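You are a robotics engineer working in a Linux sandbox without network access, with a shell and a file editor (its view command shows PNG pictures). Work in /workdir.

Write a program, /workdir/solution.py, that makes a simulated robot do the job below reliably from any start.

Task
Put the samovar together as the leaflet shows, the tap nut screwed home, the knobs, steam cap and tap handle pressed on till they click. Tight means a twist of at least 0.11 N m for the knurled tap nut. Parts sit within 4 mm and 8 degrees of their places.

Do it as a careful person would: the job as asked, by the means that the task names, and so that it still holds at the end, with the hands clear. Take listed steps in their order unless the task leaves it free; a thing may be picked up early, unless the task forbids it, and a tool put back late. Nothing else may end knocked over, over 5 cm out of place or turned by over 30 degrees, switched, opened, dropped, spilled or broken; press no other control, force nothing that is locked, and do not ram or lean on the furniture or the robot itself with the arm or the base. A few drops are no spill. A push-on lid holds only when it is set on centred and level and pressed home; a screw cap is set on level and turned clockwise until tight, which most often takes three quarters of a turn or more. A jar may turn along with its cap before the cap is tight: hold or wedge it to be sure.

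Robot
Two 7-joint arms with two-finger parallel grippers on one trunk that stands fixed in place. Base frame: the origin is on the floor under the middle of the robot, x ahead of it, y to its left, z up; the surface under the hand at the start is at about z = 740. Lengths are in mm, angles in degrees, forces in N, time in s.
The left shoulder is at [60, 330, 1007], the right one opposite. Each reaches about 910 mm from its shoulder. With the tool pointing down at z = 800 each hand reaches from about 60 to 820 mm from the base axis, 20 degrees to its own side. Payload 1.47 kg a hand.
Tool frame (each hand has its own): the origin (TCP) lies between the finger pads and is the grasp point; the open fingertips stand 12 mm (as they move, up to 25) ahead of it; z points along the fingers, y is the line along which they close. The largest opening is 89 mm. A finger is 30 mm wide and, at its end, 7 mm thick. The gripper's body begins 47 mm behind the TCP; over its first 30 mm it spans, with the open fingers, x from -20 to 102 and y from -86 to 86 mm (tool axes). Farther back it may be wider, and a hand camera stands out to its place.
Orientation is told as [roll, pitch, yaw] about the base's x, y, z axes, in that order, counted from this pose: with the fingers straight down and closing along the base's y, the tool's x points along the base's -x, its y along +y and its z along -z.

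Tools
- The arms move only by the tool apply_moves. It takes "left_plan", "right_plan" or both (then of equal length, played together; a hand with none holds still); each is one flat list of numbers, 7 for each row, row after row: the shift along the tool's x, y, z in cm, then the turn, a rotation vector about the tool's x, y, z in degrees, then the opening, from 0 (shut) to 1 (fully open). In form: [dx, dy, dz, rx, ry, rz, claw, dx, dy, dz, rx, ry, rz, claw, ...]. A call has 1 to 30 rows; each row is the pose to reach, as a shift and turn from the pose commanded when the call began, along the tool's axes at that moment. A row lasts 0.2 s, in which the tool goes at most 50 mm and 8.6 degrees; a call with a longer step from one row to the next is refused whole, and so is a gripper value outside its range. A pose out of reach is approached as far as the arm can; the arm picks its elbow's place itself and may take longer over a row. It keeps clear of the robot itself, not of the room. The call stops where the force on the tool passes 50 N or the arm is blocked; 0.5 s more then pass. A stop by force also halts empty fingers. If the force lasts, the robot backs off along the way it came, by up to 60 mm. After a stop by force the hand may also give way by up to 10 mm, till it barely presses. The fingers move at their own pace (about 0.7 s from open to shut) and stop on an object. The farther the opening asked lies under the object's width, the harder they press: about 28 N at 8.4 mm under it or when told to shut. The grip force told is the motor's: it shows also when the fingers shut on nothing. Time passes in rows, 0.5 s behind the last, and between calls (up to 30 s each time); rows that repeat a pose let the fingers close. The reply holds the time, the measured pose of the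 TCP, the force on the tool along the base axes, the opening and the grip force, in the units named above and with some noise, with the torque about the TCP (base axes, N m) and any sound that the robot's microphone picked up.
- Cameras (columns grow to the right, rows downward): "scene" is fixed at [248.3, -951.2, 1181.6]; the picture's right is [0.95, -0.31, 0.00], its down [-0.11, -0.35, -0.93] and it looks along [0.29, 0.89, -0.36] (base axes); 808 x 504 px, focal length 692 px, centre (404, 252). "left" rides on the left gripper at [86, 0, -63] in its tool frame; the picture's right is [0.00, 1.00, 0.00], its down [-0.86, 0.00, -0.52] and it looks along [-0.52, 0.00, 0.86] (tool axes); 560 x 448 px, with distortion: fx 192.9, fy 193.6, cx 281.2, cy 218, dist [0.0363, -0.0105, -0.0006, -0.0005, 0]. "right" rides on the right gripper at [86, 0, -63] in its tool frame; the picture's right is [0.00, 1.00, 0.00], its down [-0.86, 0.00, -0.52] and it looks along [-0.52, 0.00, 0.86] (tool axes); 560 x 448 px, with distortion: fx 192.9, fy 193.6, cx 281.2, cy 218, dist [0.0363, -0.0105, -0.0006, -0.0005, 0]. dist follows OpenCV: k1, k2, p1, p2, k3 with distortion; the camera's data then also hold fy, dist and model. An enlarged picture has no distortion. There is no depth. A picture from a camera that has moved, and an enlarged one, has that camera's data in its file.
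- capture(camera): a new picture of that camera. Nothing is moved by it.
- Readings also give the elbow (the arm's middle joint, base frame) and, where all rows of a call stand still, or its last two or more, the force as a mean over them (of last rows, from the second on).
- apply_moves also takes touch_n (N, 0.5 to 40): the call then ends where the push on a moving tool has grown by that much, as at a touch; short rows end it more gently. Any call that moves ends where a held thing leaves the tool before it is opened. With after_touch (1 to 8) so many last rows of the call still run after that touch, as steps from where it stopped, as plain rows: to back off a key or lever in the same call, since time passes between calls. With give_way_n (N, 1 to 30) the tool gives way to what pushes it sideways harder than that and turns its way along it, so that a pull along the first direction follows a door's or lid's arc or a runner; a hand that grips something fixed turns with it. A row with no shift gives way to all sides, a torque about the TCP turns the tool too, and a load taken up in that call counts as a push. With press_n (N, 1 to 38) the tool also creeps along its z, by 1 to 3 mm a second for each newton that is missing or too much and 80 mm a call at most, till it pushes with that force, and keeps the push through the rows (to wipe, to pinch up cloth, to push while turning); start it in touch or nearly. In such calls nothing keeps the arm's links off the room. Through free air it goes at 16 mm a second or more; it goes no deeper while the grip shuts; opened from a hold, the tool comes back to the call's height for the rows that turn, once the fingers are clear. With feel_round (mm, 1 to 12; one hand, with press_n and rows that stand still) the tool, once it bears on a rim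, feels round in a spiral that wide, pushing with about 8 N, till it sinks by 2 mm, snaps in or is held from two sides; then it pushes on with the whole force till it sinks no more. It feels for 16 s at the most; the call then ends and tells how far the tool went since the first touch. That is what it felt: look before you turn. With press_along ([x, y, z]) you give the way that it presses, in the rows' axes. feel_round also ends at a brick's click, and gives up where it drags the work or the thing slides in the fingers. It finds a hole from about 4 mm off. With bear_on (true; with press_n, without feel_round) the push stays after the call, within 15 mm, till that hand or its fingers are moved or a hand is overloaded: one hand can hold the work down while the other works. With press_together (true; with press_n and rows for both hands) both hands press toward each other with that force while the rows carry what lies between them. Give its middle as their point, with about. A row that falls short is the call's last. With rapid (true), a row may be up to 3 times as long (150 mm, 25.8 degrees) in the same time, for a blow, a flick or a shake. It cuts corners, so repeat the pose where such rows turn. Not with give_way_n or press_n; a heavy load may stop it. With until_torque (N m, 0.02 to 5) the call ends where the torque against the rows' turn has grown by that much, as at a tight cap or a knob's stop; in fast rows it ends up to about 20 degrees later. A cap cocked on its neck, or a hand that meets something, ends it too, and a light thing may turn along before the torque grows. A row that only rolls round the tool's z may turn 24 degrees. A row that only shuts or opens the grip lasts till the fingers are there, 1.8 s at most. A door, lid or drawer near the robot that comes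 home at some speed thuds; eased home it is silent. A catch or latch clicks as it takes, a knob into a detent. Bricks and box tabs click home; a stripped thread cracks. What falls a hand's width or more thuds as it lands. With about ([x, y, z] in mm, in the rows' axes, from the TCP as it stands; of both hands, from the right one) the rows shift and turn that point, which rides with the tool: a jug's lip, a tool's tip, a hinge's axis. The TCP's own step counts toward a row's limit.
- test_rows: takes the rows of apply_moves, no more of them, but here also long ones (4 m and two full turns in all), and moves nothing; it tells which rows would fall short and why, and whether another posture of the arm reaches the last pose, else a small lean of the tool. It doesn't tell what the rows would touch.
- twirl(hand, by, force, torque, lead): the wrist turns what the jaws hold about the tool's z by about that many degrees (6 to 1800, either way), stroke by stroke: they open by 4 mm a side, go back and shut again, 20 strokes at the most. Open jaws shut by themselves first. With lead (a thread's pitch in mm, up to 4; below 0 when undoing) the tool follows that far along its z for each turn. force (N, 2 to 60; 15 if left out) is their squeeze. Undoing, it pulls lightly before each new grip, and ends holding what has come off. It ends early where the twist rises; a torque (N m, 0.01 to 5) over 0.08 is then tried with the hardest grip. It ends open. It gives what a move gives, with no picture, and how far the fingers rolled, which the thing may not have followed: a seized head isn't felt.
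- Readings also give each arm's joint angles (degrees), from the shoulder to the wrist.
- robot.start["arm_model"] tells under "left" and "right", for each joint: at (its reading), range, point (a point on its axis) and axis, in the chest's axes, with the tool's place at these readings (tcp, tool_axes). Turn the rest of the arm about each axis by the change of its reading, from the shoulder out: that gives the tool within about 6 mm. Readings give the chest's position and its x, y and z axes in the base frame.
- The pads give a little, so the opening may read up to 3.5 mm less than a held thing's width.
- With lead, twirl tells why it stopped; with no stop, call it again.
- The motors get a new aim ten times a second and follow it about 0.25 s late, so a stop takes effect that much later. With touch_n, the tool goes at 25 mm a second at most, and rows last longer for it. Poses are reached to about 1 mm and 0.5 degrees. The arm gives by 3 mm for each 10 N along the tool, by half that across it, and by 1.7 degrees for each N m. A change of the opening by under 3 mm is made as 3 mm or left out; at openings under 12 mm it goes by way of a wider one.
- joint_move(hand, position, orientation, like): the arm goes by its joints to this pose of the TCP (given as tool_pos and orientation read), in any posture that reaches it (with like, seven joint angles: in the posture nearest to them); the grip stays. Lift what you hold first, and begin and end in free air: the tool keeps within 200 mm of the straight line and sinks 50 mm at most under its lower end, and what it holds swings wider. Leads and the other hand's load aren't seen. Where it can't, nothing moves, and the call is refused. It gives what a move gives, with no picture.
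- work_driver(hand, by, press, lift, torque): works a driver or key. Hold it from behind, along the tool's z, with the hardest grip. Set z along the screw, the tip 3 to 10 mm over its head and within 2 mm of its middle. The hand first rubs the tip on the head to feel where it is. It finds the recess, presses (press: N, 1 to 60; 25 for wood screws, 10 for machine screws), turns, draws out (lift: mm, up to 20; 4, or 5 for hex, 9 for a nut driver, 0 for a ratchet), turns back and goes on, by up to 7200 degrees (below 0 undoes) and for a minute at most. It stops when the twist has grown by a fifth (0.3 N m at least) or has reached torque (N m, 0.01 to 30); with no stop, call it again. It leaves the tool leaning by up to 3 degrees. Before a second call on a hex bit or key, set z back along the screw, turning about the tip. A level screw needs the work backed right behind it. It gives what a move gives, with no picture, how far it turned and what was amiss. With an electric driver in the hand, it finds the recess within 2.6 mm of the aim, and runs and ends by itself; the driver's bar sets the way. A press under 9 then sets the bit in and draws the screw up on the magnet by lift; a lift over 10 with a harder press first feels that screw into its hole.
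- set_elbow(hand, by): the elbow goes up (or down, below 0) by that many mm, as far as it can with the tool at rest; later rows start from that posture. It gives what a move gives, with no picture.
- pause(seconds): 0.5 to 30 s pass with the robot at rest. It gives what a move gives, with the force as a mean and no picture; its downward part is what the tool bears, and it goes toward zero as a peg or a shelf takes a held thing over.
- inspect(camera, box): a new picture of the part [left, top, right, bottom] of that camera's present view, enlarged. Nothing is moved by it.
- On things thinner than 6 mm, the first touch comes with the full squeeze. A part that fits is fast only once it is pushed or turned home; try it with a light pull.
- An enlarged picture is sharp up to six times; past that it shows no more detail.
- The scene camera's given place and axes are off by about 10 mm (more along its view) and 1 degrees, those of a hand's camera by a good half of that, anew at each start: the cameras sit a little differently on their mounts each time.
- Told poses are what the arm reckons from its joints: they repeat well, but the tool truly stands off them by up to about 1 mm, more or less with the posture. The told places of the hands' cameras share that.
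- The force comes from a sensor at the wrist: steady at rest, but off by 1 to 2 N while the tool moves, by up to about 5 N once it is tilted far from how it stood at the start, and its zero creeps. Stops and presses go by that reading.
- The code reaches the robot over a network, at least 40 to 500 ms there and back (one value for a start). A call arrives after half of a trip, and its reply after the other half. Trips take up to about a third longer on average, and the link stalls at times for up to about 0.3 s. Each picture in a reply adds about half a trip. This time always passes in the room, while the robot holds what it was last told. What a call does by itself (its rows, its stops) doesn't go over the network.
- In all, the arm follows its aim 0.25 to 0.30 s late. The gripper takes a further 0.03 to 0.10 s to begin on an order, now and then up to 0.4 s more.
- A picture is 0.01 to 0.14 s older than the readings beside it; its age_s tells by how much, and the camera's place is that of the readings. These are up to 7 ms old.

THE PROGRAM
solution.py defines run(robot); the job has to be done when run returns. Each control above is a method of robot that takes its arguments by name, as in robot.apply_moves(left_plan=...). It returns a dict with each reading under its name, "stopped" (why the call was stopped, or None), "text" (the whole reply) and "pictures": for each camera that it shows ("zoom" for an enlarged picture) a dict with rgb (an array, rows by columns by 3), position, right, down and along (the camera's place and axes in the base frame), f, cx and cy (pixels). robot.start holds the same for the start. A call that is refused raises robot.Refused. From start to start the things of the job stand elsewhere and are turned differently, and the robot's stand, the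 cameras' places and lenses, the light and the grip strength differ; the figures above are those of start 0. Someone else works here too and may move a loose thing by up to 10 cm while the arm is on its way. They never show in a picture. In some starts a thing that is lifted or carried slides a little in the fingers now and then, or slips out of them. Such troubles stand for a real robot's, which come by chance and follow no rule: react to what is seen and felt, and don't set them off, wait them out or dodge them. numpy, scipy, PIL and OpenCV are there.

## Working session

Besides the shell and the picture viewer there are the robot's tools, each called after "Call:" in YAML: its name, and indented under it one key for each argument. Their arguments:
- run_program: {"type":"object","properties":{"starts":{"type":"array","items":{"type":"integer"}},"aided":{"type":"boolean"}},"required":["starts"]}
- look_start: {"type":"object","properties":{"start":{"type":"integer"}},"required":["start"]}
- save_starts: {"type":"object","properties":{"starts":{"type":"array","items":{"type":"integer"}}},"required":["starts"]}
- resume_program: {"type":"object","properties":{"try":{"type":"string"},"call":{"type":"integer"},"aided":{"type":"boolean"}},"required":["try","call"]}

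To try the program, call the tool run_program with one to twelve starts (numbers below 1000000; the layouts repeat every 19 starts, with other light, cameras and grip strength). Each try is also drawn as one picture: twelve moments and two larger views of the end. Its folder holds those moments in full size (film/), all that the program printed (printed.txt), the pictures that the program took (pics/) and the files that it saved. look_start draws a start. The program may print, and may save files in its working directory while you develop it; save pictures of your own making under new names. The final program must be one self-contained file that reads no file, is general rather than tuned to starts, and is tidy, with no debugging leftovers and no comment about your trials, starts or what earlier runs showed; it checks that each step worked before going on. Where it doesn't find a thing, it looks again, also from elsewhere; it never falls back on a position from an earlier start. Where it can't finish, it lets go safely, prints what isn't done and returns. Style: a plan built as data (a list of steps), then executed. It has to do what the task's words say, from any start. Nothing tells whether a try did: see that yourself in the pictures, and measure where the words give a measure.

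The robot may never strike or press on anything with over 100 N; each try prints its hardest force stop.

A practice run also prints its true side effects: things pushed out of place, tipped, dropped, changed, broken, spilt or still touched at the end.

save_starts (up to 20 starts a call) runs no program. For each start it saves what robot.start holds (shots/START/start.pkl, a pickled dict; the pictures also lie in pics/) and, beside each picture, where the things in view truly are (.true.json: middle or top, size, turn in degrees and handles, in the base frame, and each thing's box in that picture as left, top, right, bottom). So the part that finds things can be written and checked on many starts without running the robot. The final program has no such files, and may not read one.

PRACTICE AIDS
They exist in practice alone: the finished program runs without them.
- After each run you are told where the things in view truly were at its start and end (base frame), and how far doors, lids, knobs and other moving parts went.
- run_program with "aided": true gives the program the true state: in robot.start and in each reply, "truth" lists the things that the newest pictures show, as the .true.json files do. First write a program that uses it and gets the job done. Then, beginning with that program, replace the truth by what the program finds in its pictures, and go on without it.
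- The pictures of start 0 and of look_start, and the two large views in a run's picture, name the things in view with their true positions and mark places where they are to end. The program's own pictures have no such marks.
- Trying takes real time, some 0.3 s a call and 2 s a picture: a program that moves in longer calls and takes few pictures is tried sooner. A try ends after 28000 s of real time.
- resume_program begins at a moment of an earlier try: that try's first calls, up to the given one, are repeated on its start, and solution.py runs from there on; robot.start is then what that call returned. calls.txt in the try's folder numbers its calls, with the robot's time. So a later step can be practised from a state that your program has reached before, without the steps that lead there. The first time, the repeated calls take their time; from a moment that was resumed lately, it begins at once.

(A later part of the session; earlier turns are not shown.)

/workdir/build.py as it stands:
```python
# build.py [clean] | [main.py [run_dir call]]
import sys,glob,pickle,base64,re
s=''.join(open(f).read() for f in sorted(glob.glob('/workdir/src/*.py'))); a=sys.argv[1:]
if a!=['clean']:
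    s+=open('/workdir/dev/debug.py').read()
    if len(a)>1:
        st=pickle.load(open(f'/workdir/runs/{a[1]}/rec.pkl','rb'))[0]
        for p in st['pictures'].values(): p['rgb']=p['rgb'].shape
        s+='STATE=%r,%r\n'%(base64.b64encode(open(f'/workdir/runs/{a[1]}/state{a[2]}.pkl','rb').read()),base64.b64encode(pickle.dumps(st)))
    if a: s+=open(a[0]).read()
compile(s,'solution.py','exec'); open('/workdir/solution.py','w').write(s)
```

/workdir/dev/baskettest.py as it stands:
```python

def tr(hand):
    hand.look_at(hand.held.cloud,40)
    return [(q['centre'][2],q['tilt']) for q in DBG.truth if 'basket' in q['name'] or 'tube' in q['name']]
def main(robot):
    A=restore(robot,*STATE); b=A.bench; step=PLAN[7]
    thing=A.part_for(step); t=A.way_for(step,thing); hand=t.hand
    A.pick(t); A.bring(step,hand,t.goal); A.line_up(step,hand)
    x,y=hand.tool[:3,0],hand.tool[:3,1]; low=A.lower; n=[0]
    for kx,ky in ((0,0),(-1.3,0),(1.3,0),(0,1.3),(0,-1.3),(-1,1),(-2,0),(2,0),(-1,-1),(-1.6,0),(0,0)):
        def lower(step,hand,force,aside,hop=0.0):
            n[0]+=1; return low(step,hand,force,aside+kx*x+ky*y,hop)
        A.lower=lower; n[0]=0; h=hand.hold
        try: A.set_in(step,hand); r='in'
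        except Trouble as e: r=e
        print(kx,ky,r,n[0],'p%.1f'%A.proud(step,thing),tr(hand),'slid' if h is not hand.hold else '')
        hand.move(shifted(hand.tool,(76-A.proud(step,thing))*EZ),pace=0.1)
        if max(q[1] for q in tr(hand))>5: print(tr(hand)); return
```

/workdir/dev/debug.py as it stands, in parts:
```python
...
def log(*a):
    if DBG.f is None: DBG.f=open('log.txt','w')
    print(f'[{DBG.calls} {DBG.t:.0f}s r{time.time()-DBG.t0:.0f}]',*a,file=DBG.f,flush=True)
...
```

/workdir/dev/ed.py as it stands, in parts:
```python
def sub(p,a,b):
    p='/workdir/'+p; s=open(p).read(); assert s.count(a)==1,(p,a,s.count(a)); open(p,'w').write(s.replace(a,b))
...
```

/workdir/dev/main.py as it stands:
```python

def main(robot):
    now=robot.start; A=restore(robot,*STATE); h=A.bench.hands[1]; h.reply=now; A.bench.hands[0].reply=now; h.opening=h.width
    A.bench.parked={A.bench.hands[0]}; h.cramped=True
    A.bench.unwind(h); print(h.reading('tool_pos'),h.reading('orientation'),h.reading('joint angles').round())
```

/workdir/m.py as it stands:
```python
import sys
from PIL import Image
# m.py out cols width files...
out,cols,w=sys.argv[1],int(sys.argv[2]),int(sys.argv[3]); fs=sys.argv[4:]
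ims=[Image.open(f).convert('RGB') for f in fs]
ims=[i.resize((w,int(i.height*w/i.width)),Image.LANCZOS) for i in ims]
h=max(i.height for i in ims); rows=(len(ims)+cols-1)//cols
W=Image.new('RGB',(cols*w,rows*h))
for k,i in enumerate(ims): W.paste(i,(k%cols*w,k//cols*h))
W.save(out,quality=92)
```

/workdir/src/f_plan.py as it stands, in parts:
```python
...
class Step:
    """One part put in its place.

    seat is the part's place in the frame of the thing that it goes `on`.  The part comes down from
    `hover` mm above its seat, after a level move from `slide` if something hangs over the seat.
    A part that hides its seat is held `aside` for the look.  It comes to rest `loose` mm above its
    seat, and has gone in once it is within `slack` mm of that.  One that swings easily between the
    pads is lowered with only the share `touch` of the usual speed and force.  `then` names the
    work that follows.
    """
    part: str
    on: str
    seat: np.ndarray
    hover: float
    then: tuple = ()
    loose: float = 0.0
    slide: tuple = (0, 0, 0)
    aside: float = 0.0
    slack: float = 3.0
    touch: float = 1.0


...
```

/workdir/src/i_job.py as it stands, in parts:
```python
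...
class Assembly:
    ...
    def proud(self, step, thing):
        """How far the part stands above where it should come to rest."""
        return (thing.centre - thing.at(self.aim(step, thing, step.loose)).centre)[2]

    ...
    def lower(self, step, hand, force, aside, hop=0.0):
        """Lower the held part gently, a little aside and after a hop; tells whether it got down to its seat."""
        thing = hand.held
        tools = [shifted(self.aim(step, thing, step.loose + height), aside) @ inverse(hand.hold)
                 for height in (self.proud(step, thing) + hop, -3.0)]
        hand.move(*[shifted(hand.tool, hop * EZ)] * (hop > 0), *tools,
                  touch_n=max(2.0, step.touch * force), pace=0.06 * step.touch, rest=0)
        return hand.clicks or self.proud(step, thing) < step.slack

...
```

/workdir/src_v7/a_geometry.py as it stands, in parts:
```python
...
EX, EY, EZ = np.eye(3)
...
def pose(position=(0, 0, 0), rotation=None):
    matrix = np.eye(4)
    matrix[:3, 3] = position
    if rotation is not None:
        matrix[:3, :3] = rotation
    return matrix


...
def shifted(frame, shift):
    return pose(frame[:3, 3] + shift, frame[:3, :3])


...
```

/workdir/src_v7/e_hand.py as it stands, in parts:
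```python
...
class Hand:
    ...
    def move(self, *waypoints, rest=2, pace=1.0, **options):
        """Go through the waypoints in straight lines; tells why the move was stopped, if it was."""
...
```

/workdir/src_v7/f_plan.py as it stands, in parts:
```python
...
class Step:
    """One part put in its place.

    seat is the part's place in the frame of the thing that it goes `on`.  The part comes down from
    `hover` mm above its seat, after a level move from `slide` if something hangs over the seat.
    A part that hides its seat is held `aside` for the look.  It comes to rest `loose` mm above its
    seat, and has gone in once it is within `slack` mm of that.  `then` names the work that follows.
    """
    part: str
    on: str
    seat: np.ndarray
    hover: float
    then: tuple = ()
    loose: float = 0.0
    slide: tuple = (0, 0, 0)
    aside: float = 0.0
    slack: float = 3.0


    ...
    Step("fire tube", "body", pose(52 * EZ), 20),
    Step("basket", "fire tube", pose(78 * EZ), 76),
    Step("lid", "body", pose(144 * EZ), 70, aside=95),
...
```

```bash
cd /workdir; python3 - <<'E'
import re,glob
n=0
for d in sorted(sum([glob.glob(f'/workdir/runs/{p}_*') for p in '016 017 018 020 025 026'.split()],[])):
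    t=open(d+'/log.txt').read()
    for blk in t.split('== state ')[1:]:
        if blk.startswith('basket') and "'touch_n': 3.0" in blk:
            blk=blk[blk.index("'touch_n': 3.0")-5:].split('set basket')[0]
            L=[(m[1][0],float(m[2])) for m in re.finditer(r"touch_n': ([358])\.0\} \[\S+ \S+ (\S+)\]",blk)]
            z=L[-1][1]
            S=[(f,round(h-z,1)) for f,h in L if h-z>40 or h==z]
            n+=1
            if len(S)>1: print(d[-3:],' '.join(f'{f}:{h}' for f,h in S[:10]))
print(n)
E
```

```text
t42 3:53.7 8:0.0
t43 3:58.7 8:0.0
t49 3:53.5 8:0.0
t56 3:53.9 8:0.0
t57 3:53.9 8:0.0
t58 3:59.0 8:0.0
t59 3:54.5 8:54.1 5:53.7 5:0.0
t60 3:53.6 8:0.0
t70 3:53.9 8:0.0
t71 3:54.3 8:52.7 5:0.0
t74 3:54.1 8:53.6 5:53.6 5:0.0
t57 3:58.7 8:0.0
t61 3:53.8 8:0.0
t63 3:53.6 8:0.0
t64 3:58.9 8:0.0
t66 3:53.6 8:0.0
t68 3:61.7 8:0.0
t69 3:53.7 8:0.0
t72 3:54.1 8:0.0
101 3:53.9 8:0.0
105 3:53.1 8:0.0
106 3:54.0 8:0.0
109 3:53.8 8:0.0
111 3:62.1 8:53.4 5:52.7 5:0.0
113 3:54.5 8:53.4 5:53.5 5:0.0
t96 3:54.3 8:0.0
t99 3:53.5 8:0.0
201 3:54.0 8:0.0
202 3:53.9 8:0.0
203 3:53.9 8:0.0
204 3:53.0 8:0.0
205 3:58.8 8:0.0
206 3:54.2 8:0.0
208 3:54.0 8:0.0
209 3:53.7 8:0.0
152 3:53.8 8:0.0
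153 3:54.0 8:0.0
158 3:59.3 8:58.3 5:61.5 5:61.5 5:61.5 5:61.7 5:61.7 5:61.8 3:61.4 8:61.2
160 3:54.5 8:53.6 5:53.4 5:53.9 5:53.4 5:0.0
163 3:54.1 8:52.9 5:53.0 5:53.1 5:53.4 5:53.0 5:53.1 5:52.8 3:0.0
59
```

```bash
cd /workdir; D=runs/026_start158; python3 m.py v/a.jpg 3 500 $D/o372*follow*.jpg $D/o375*follow*.jpg $D/o383*follow*.jpg $D/o385*follow*.jpg $D/o388*follow*.jpg runs/030_start158/o376*follow*.jpg; cat dev/dv.py | head -40
```

```text
import pickle,glob,sys,time,json
for _f in sorted(glob.glob('/workdir/src/*.py')): exec(compile(open(_f).read(),_f,'exec'))
np.set_printoptions(suppress=True,precision=2,linewidth=200)
_a=np.arctan2(.5171,.8559)
NOM=pose([86.2,0,-63.4],np.array([[0,1,0],[-np.cos(_a),0,-np.sin(_a)],[-np.sin(_a),0,np.cos(_a)]]).T)
def draw(view,things,S=1,gamma=.7):
    im=(255*(view.rgb/255.)**gamma).astype('u1'); im=cv2.resize(im,None,fx=S,fy=S,interpolation=cv2.INTER_CUBIC)
    for t in things:
        P,n,o=view.edges_of(t,things)
        for q,oo in zip((view.pixels(P)+.5)*S-.5,o): cv2.circle(im,(int(q[0]*16),int(q[1]*16)),14,(0,255,0) if oo else (255,0,255),-1,cv2.LINE_AA,4)
    return im
def sheet(ims,cols,out='/workdir/v/a.jpg',w=None):
    if w: ims=[cv2.resize(i,(w,int(i.shape[0]*w/i.shape[1])),interpolation=cv2.INTER_AREA) for i in ims]
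    H=max(i.shape[0] for i in ims); W=max(i.shape[1] for i in ims)
    A=np.zeros((H*((len(ims)+cols-1)//cols),W*cols,3),'u1')
    for k,i in enumerate(ims): A[k//cols*H:k//cols*H+i.shape[0],k%cols*W:k%cols*W+i.shape[1]]=i
    cv2.imwrite(out,A[...,::-1],[1,90])
NAMES={'copper drip bowl':'bowl','tap cone':'cone','wooden handle grip':'grip','copper fire tube':'tube','charcoal basket':'basket','samovar lid':'lid','samovar crown':'crown','china teapot':'teapot','tea strainer':'strainer','china teapot lid':'potlid','knurled tap nut':'nut','tap handle':'handle','black lid knob':'knob','samovar body':'body'}
TN={'copper drip bowl':'drip bowl','tap cone':'tap cone','wooden handle grip':'grip','copper fire tube':'fire tube','charcoal basket':'basket','samovar lid':'lid','samovar crown':'crown','china teapot':'teapot','tea strainer':'strainer','china teapot lid':'teapot lid','knurled tap nut':'tap nut','tap handle':'tap handle','black lid knob':'knob','samovar body':'body'}
def mkview(d):
    v=View.__new__(View); vars(v).update(d); v.mount=Mount(**{'balance':np.ones(3),**d['mount']})
    if 'png' in d: v.rgb=cv2.imdecode(d['png'],1); v.size=np.array(v.rgb.shape[1::-1]); v.wobble=np.zeros(6)
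    v.tones=cv2.GaussianBlur(5*(v.rgb+np.float32(10))**0.7,(0,0),0.9); v._edge_distances=v._colours=None; return v
def loadsv(s):
    D=pickle.load(open(f'/tmp/sv{s}.pkl','rb')); D['views']=[[mkview(v) for v in vs] for vs in D['views']]
    D['things']=[Thing(n,SHAPES[n],f) for n,f in D['things'] if f is not None]; return D
def loadpk(f):
    d=pickle.load(open(f,'rb')); v=mkview(d); return v,Thing(d['name'],SHAPES[d['name']],d['after']),[Thing(n,SHAPES.get(n,FITTINGS),f) for n,f in d['others']],d
def crop(v,c,half,things=(),W=200):
    S=3; im=draw(v,things,S); p=v.pixels(np.array(c,float))*S; h=half*v.scale(np.array(c,float))*S
    return cv2.warpAffine(im,np.array([[W/2/h,0,W/2-p[0]*W/2/h],[0,W/2/h,W/2-p[1]*W/2/h]]),(W,W))
def loadstate(d,call=None):
    class R: Refused=ValueError
    d='/workdir/runs/'+d; R.start=pickle.load(open(d+'/rec.pkl','rb'))[0]; A=Assembly(R); b=A.bench
    call=call or min(int(f.split('state')[-1][:-4]) for f in glob.glob(d+'/state*.pkl')); S=pickle.load(open(f'{d}/state{call}.pkl','rb'))
    for t,s in zip(b.things+[b.fittings],S['things']): t.frame,t.seated,t.astray=s
    vars(b).update(S['bench']); b.parked={h for h in b.hands if h.side in S['parked']}
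    for h,x in zip(b.hands,S['hands']): vars(h.mount).update(x['mount']); h.opening=x['opening']; h.reply=x['reply']
    return A
def topview(b,x0=150,x1=950,y0=-560,y1=560,S=1):
```

View /workdir/v/a.jpg

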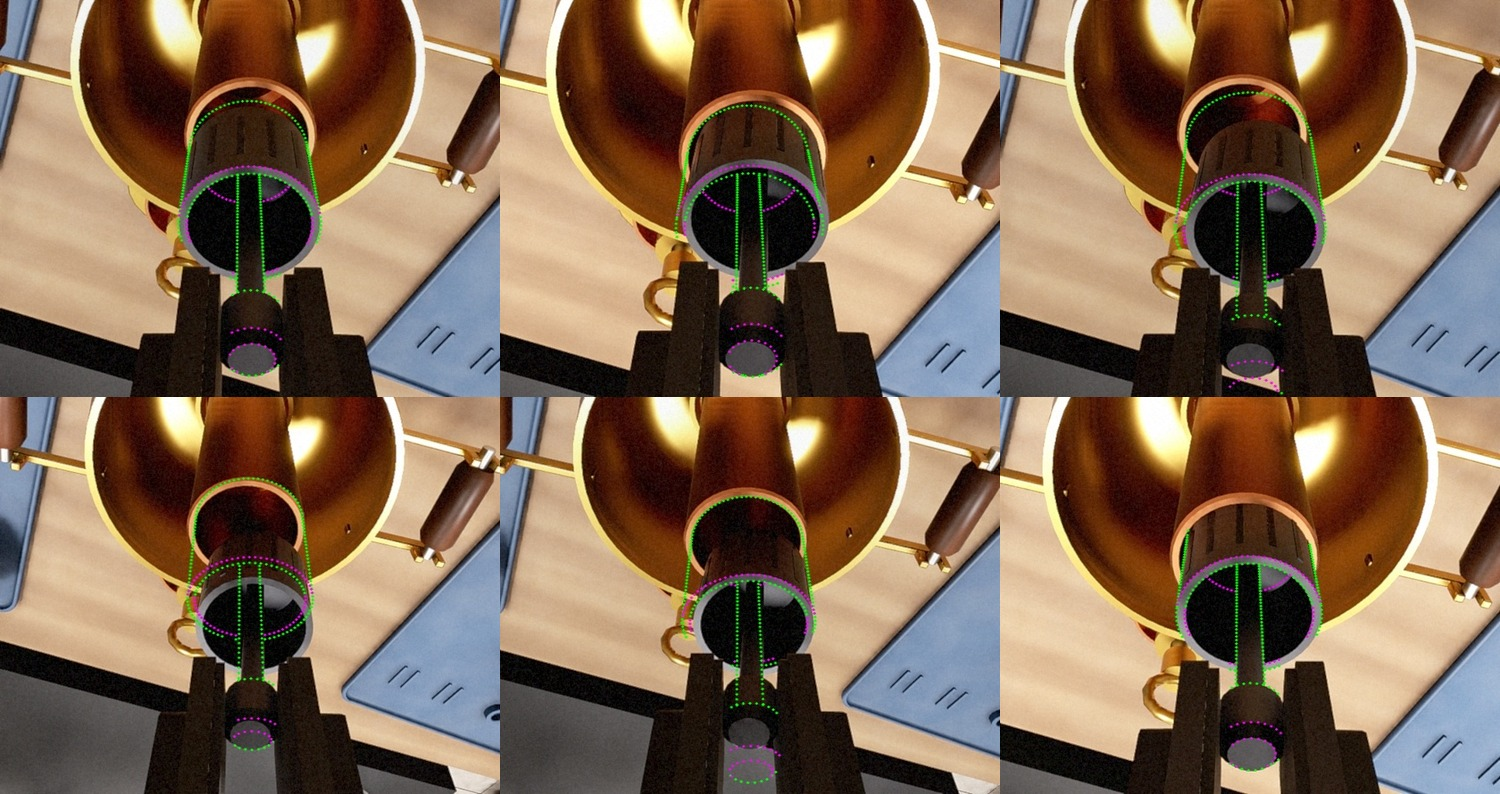

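```bash
cd /workdir; cp src_v7/f_plan.py src/f_plan.py; python3 - <<'E'
import sys; sys.path.insert(0,'dev')
from ed import *
sub('src/f_plan.py','''seat, and has gone in once it is within `slack` mm of that.  `then` names the work that follows.
''','''seat, and has gone in once it is within `slack` mm of that.  One that would swing between the pads
    is pushed only lightly till it is down to where its seat `guides` it.  `then` names the work that follows.
''')
sub('src/f_plan.py','''    slack: float = 3.0
''','''    slack: float = 3.0
    guides: float = np.inf
''')
sub('src/f_plan.py','''pose(78 * EZ), 76),''','''pose(78 * EZ), 76, guides=56),''')
sub('src/i_job.py','''        hand.move(*[shifted(hand.tool, hop * EZ)] * (hop > 0), *tools,
                  touch_n=max(2.0, step.touch * force), pace=0.06 * step.touch, rest=0)
''','''        force = force if self.proud(step, thing) < step.guides else 2.5
        hand.move(*[shifted(hand.tool, hop * EZ)] * (hop > 0), *tools, touch_n=force, pace=0.06, rest=0)
''')
E
python3 build.py dev/baskettest.py 026_start158 361
```

```text
(no output)
```

Call:
resume_program:
  try: "026_start158"
  call: 361
  aided: true

```text
start 158: the program ran to its end; ended at 1276 s after 162 calls; force stops 0; side effects: samovar basket is still touched; picture: runs/031_start158/film.png
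truly, at the start (base frame, mm): samovar body middle [398.0, -53.0, 815.0], turned -82.0 degrees; copper drip bowl middle [443.0, -334.0, 757.0], turned -93.0 degrees; tap cone middle [430.0, -496.0, 767.0], turned -161.0 degrees; wooden handle grip middle [319.0, -276.0, 754.0], turned -93.0 degrees; wooden handle grip middle [316.0, -350.0, 753.0], turned 76.0 degrees; copper fire tube middle [424.0, 160.0, 814.0], turned -1.0 degrees; charcoal basket middle [534.0, -300.0, 782.0], turned 51.0 degrees; samovar lid middle [334.0, 288.0, 759.0], turned -89.0 degrees; samovar crown middle [312.0, 142.0, 765.0], turned -156.0 degrees; china teapot middle [504.0, 241.0, 779.0], turned 0.0 degrees; tea strainer middle [503.0, -377.0, 766.0], turned -93.0 degrees; china teapot lid middle [517.0, -495.0, 759.0], turned -9.0 degrees; knurled tap nut middle [503.0, -436.0, 750.0], turned 178.0 degrees; tap handle middle [398.0, -448.0, 751.0], turned 20.0 degrees; black lid knob middle [267.0, -479.0, 755.0], turned 125.0 degrees; black lid knob middle [387.0, -359.0, 755.0], turned -174.0 degrees
truly, at the end (base frame, mm): samovar body middle [469.0, -23.0, 815.0], turned -81.0 degrees; copper drip bowl middle [380.0, -36.0, 760.0], turned 78.0 degrees; wooden handle grip middle [509.0, 89.0, 870.0], turned -81.0 degrees; wooden handle grip middle [540.0, -118.0, 870.0], turned 99.0 degrees; copper fire tube middle [522.0, -16.0, 862.0], turned -20.0 degrees; charcoal basket middle [523.0, -16.0, 980.0], turned 79.0 degrees; samovar lid middle [334.0, 288.0, 759.0], turned -89.0 degrees; samovar crown middle [312.0, 142.0, 765.0], turned -156.0 degrees; china teapot middle [504.0, 241.0, 779.0], turned 0.0 degrees; tea strainer middle [503.0, -377.0, 766.0], turned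 -93.0 degrees; china teapot lid middle [517.0, -495.0, 759.0], turned -9.0 degrees; knurled tap nut middle [405.0, -33.0, 826.0], turned -115.0 degrees; tap handle middle [405.0, -33.0, 863.0], turned 96.0 degrees; black lid knob middle [267.0, -479.0, 755.0], turned 125.0 degrees; black lid knob middle [387.0, -359.0, 755.0], turned -174.0 degrees; copper steam cap middle [342.0, -390.0, 751.0], turned -74.0 degrees
0 0 in 3 p0.8 [(862.0, 0), (908.0, 0)] slid
-1.3 0 in 4 p0.8 [(862.0, 0), (908.0, 0)] 
1.3 0 in 16 p1.4 [(862.0, 1), (909.0, 1)] slid
0 1.3 in 22 p0.8 [(862.0, 1), (909.0, 1)] 
0 -1.3 in 1 p0.2 [(862.0, 0), (908.0, 1)] 
-1 1 in 23 p0.8 [(862.0, 0), (909.0, 2)] slid
-2 0 in 4 p0.2 [(862.0, 0), (908.0, 0)] slid
2 0 in 2 p1.1 [(862.0, 1), (909.0, 1)] 
-1 -1 in 1 p0.1 [(862.0, 0), (908.0, 0)] 
-1.6 0 in 1 p0.4 [(862.0, 0), (908.0, 1)] 
0 0 in 2 p0.8 [(862.0, 1), (909.0, 1)]
```

```bash
cd /workdir; python3 build.py clean; cp -r src src_v8; awk 'length>120' solution.py | wc -l; diff -r src_v7 src_v8
```

```text
0
diff -r src_v7/f_plan.py src_v8/f_plan.py
48c48,49
<     seat, and has gone in once it is within `slack` mm of that.  `then` names the work that follows.
---
>     seat, and has gone in once it is within `slack` mm of that.  One that would swing between the pads
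>     is pushed only lightly till it is down to where its seat `guides` it.  `then` names the work that follows.
58a60
>     guides: float = np.inf
70c72
<     Step("basket", "fire tube", pose(78 * EZ), 76),
---
>     Step("basket", "fire tube", pose(78 * EZ), 76, guides=56),
diff -r src_v7/i_job.py src_v8/i_job.py
254a255
>         force = force if self.proud(step, thing) < step.guides else 2.5
292a294,295
>             if score < GLIMPSED:
>                 raise Trouble(f"the {thing.name} is not seen in its place")
```

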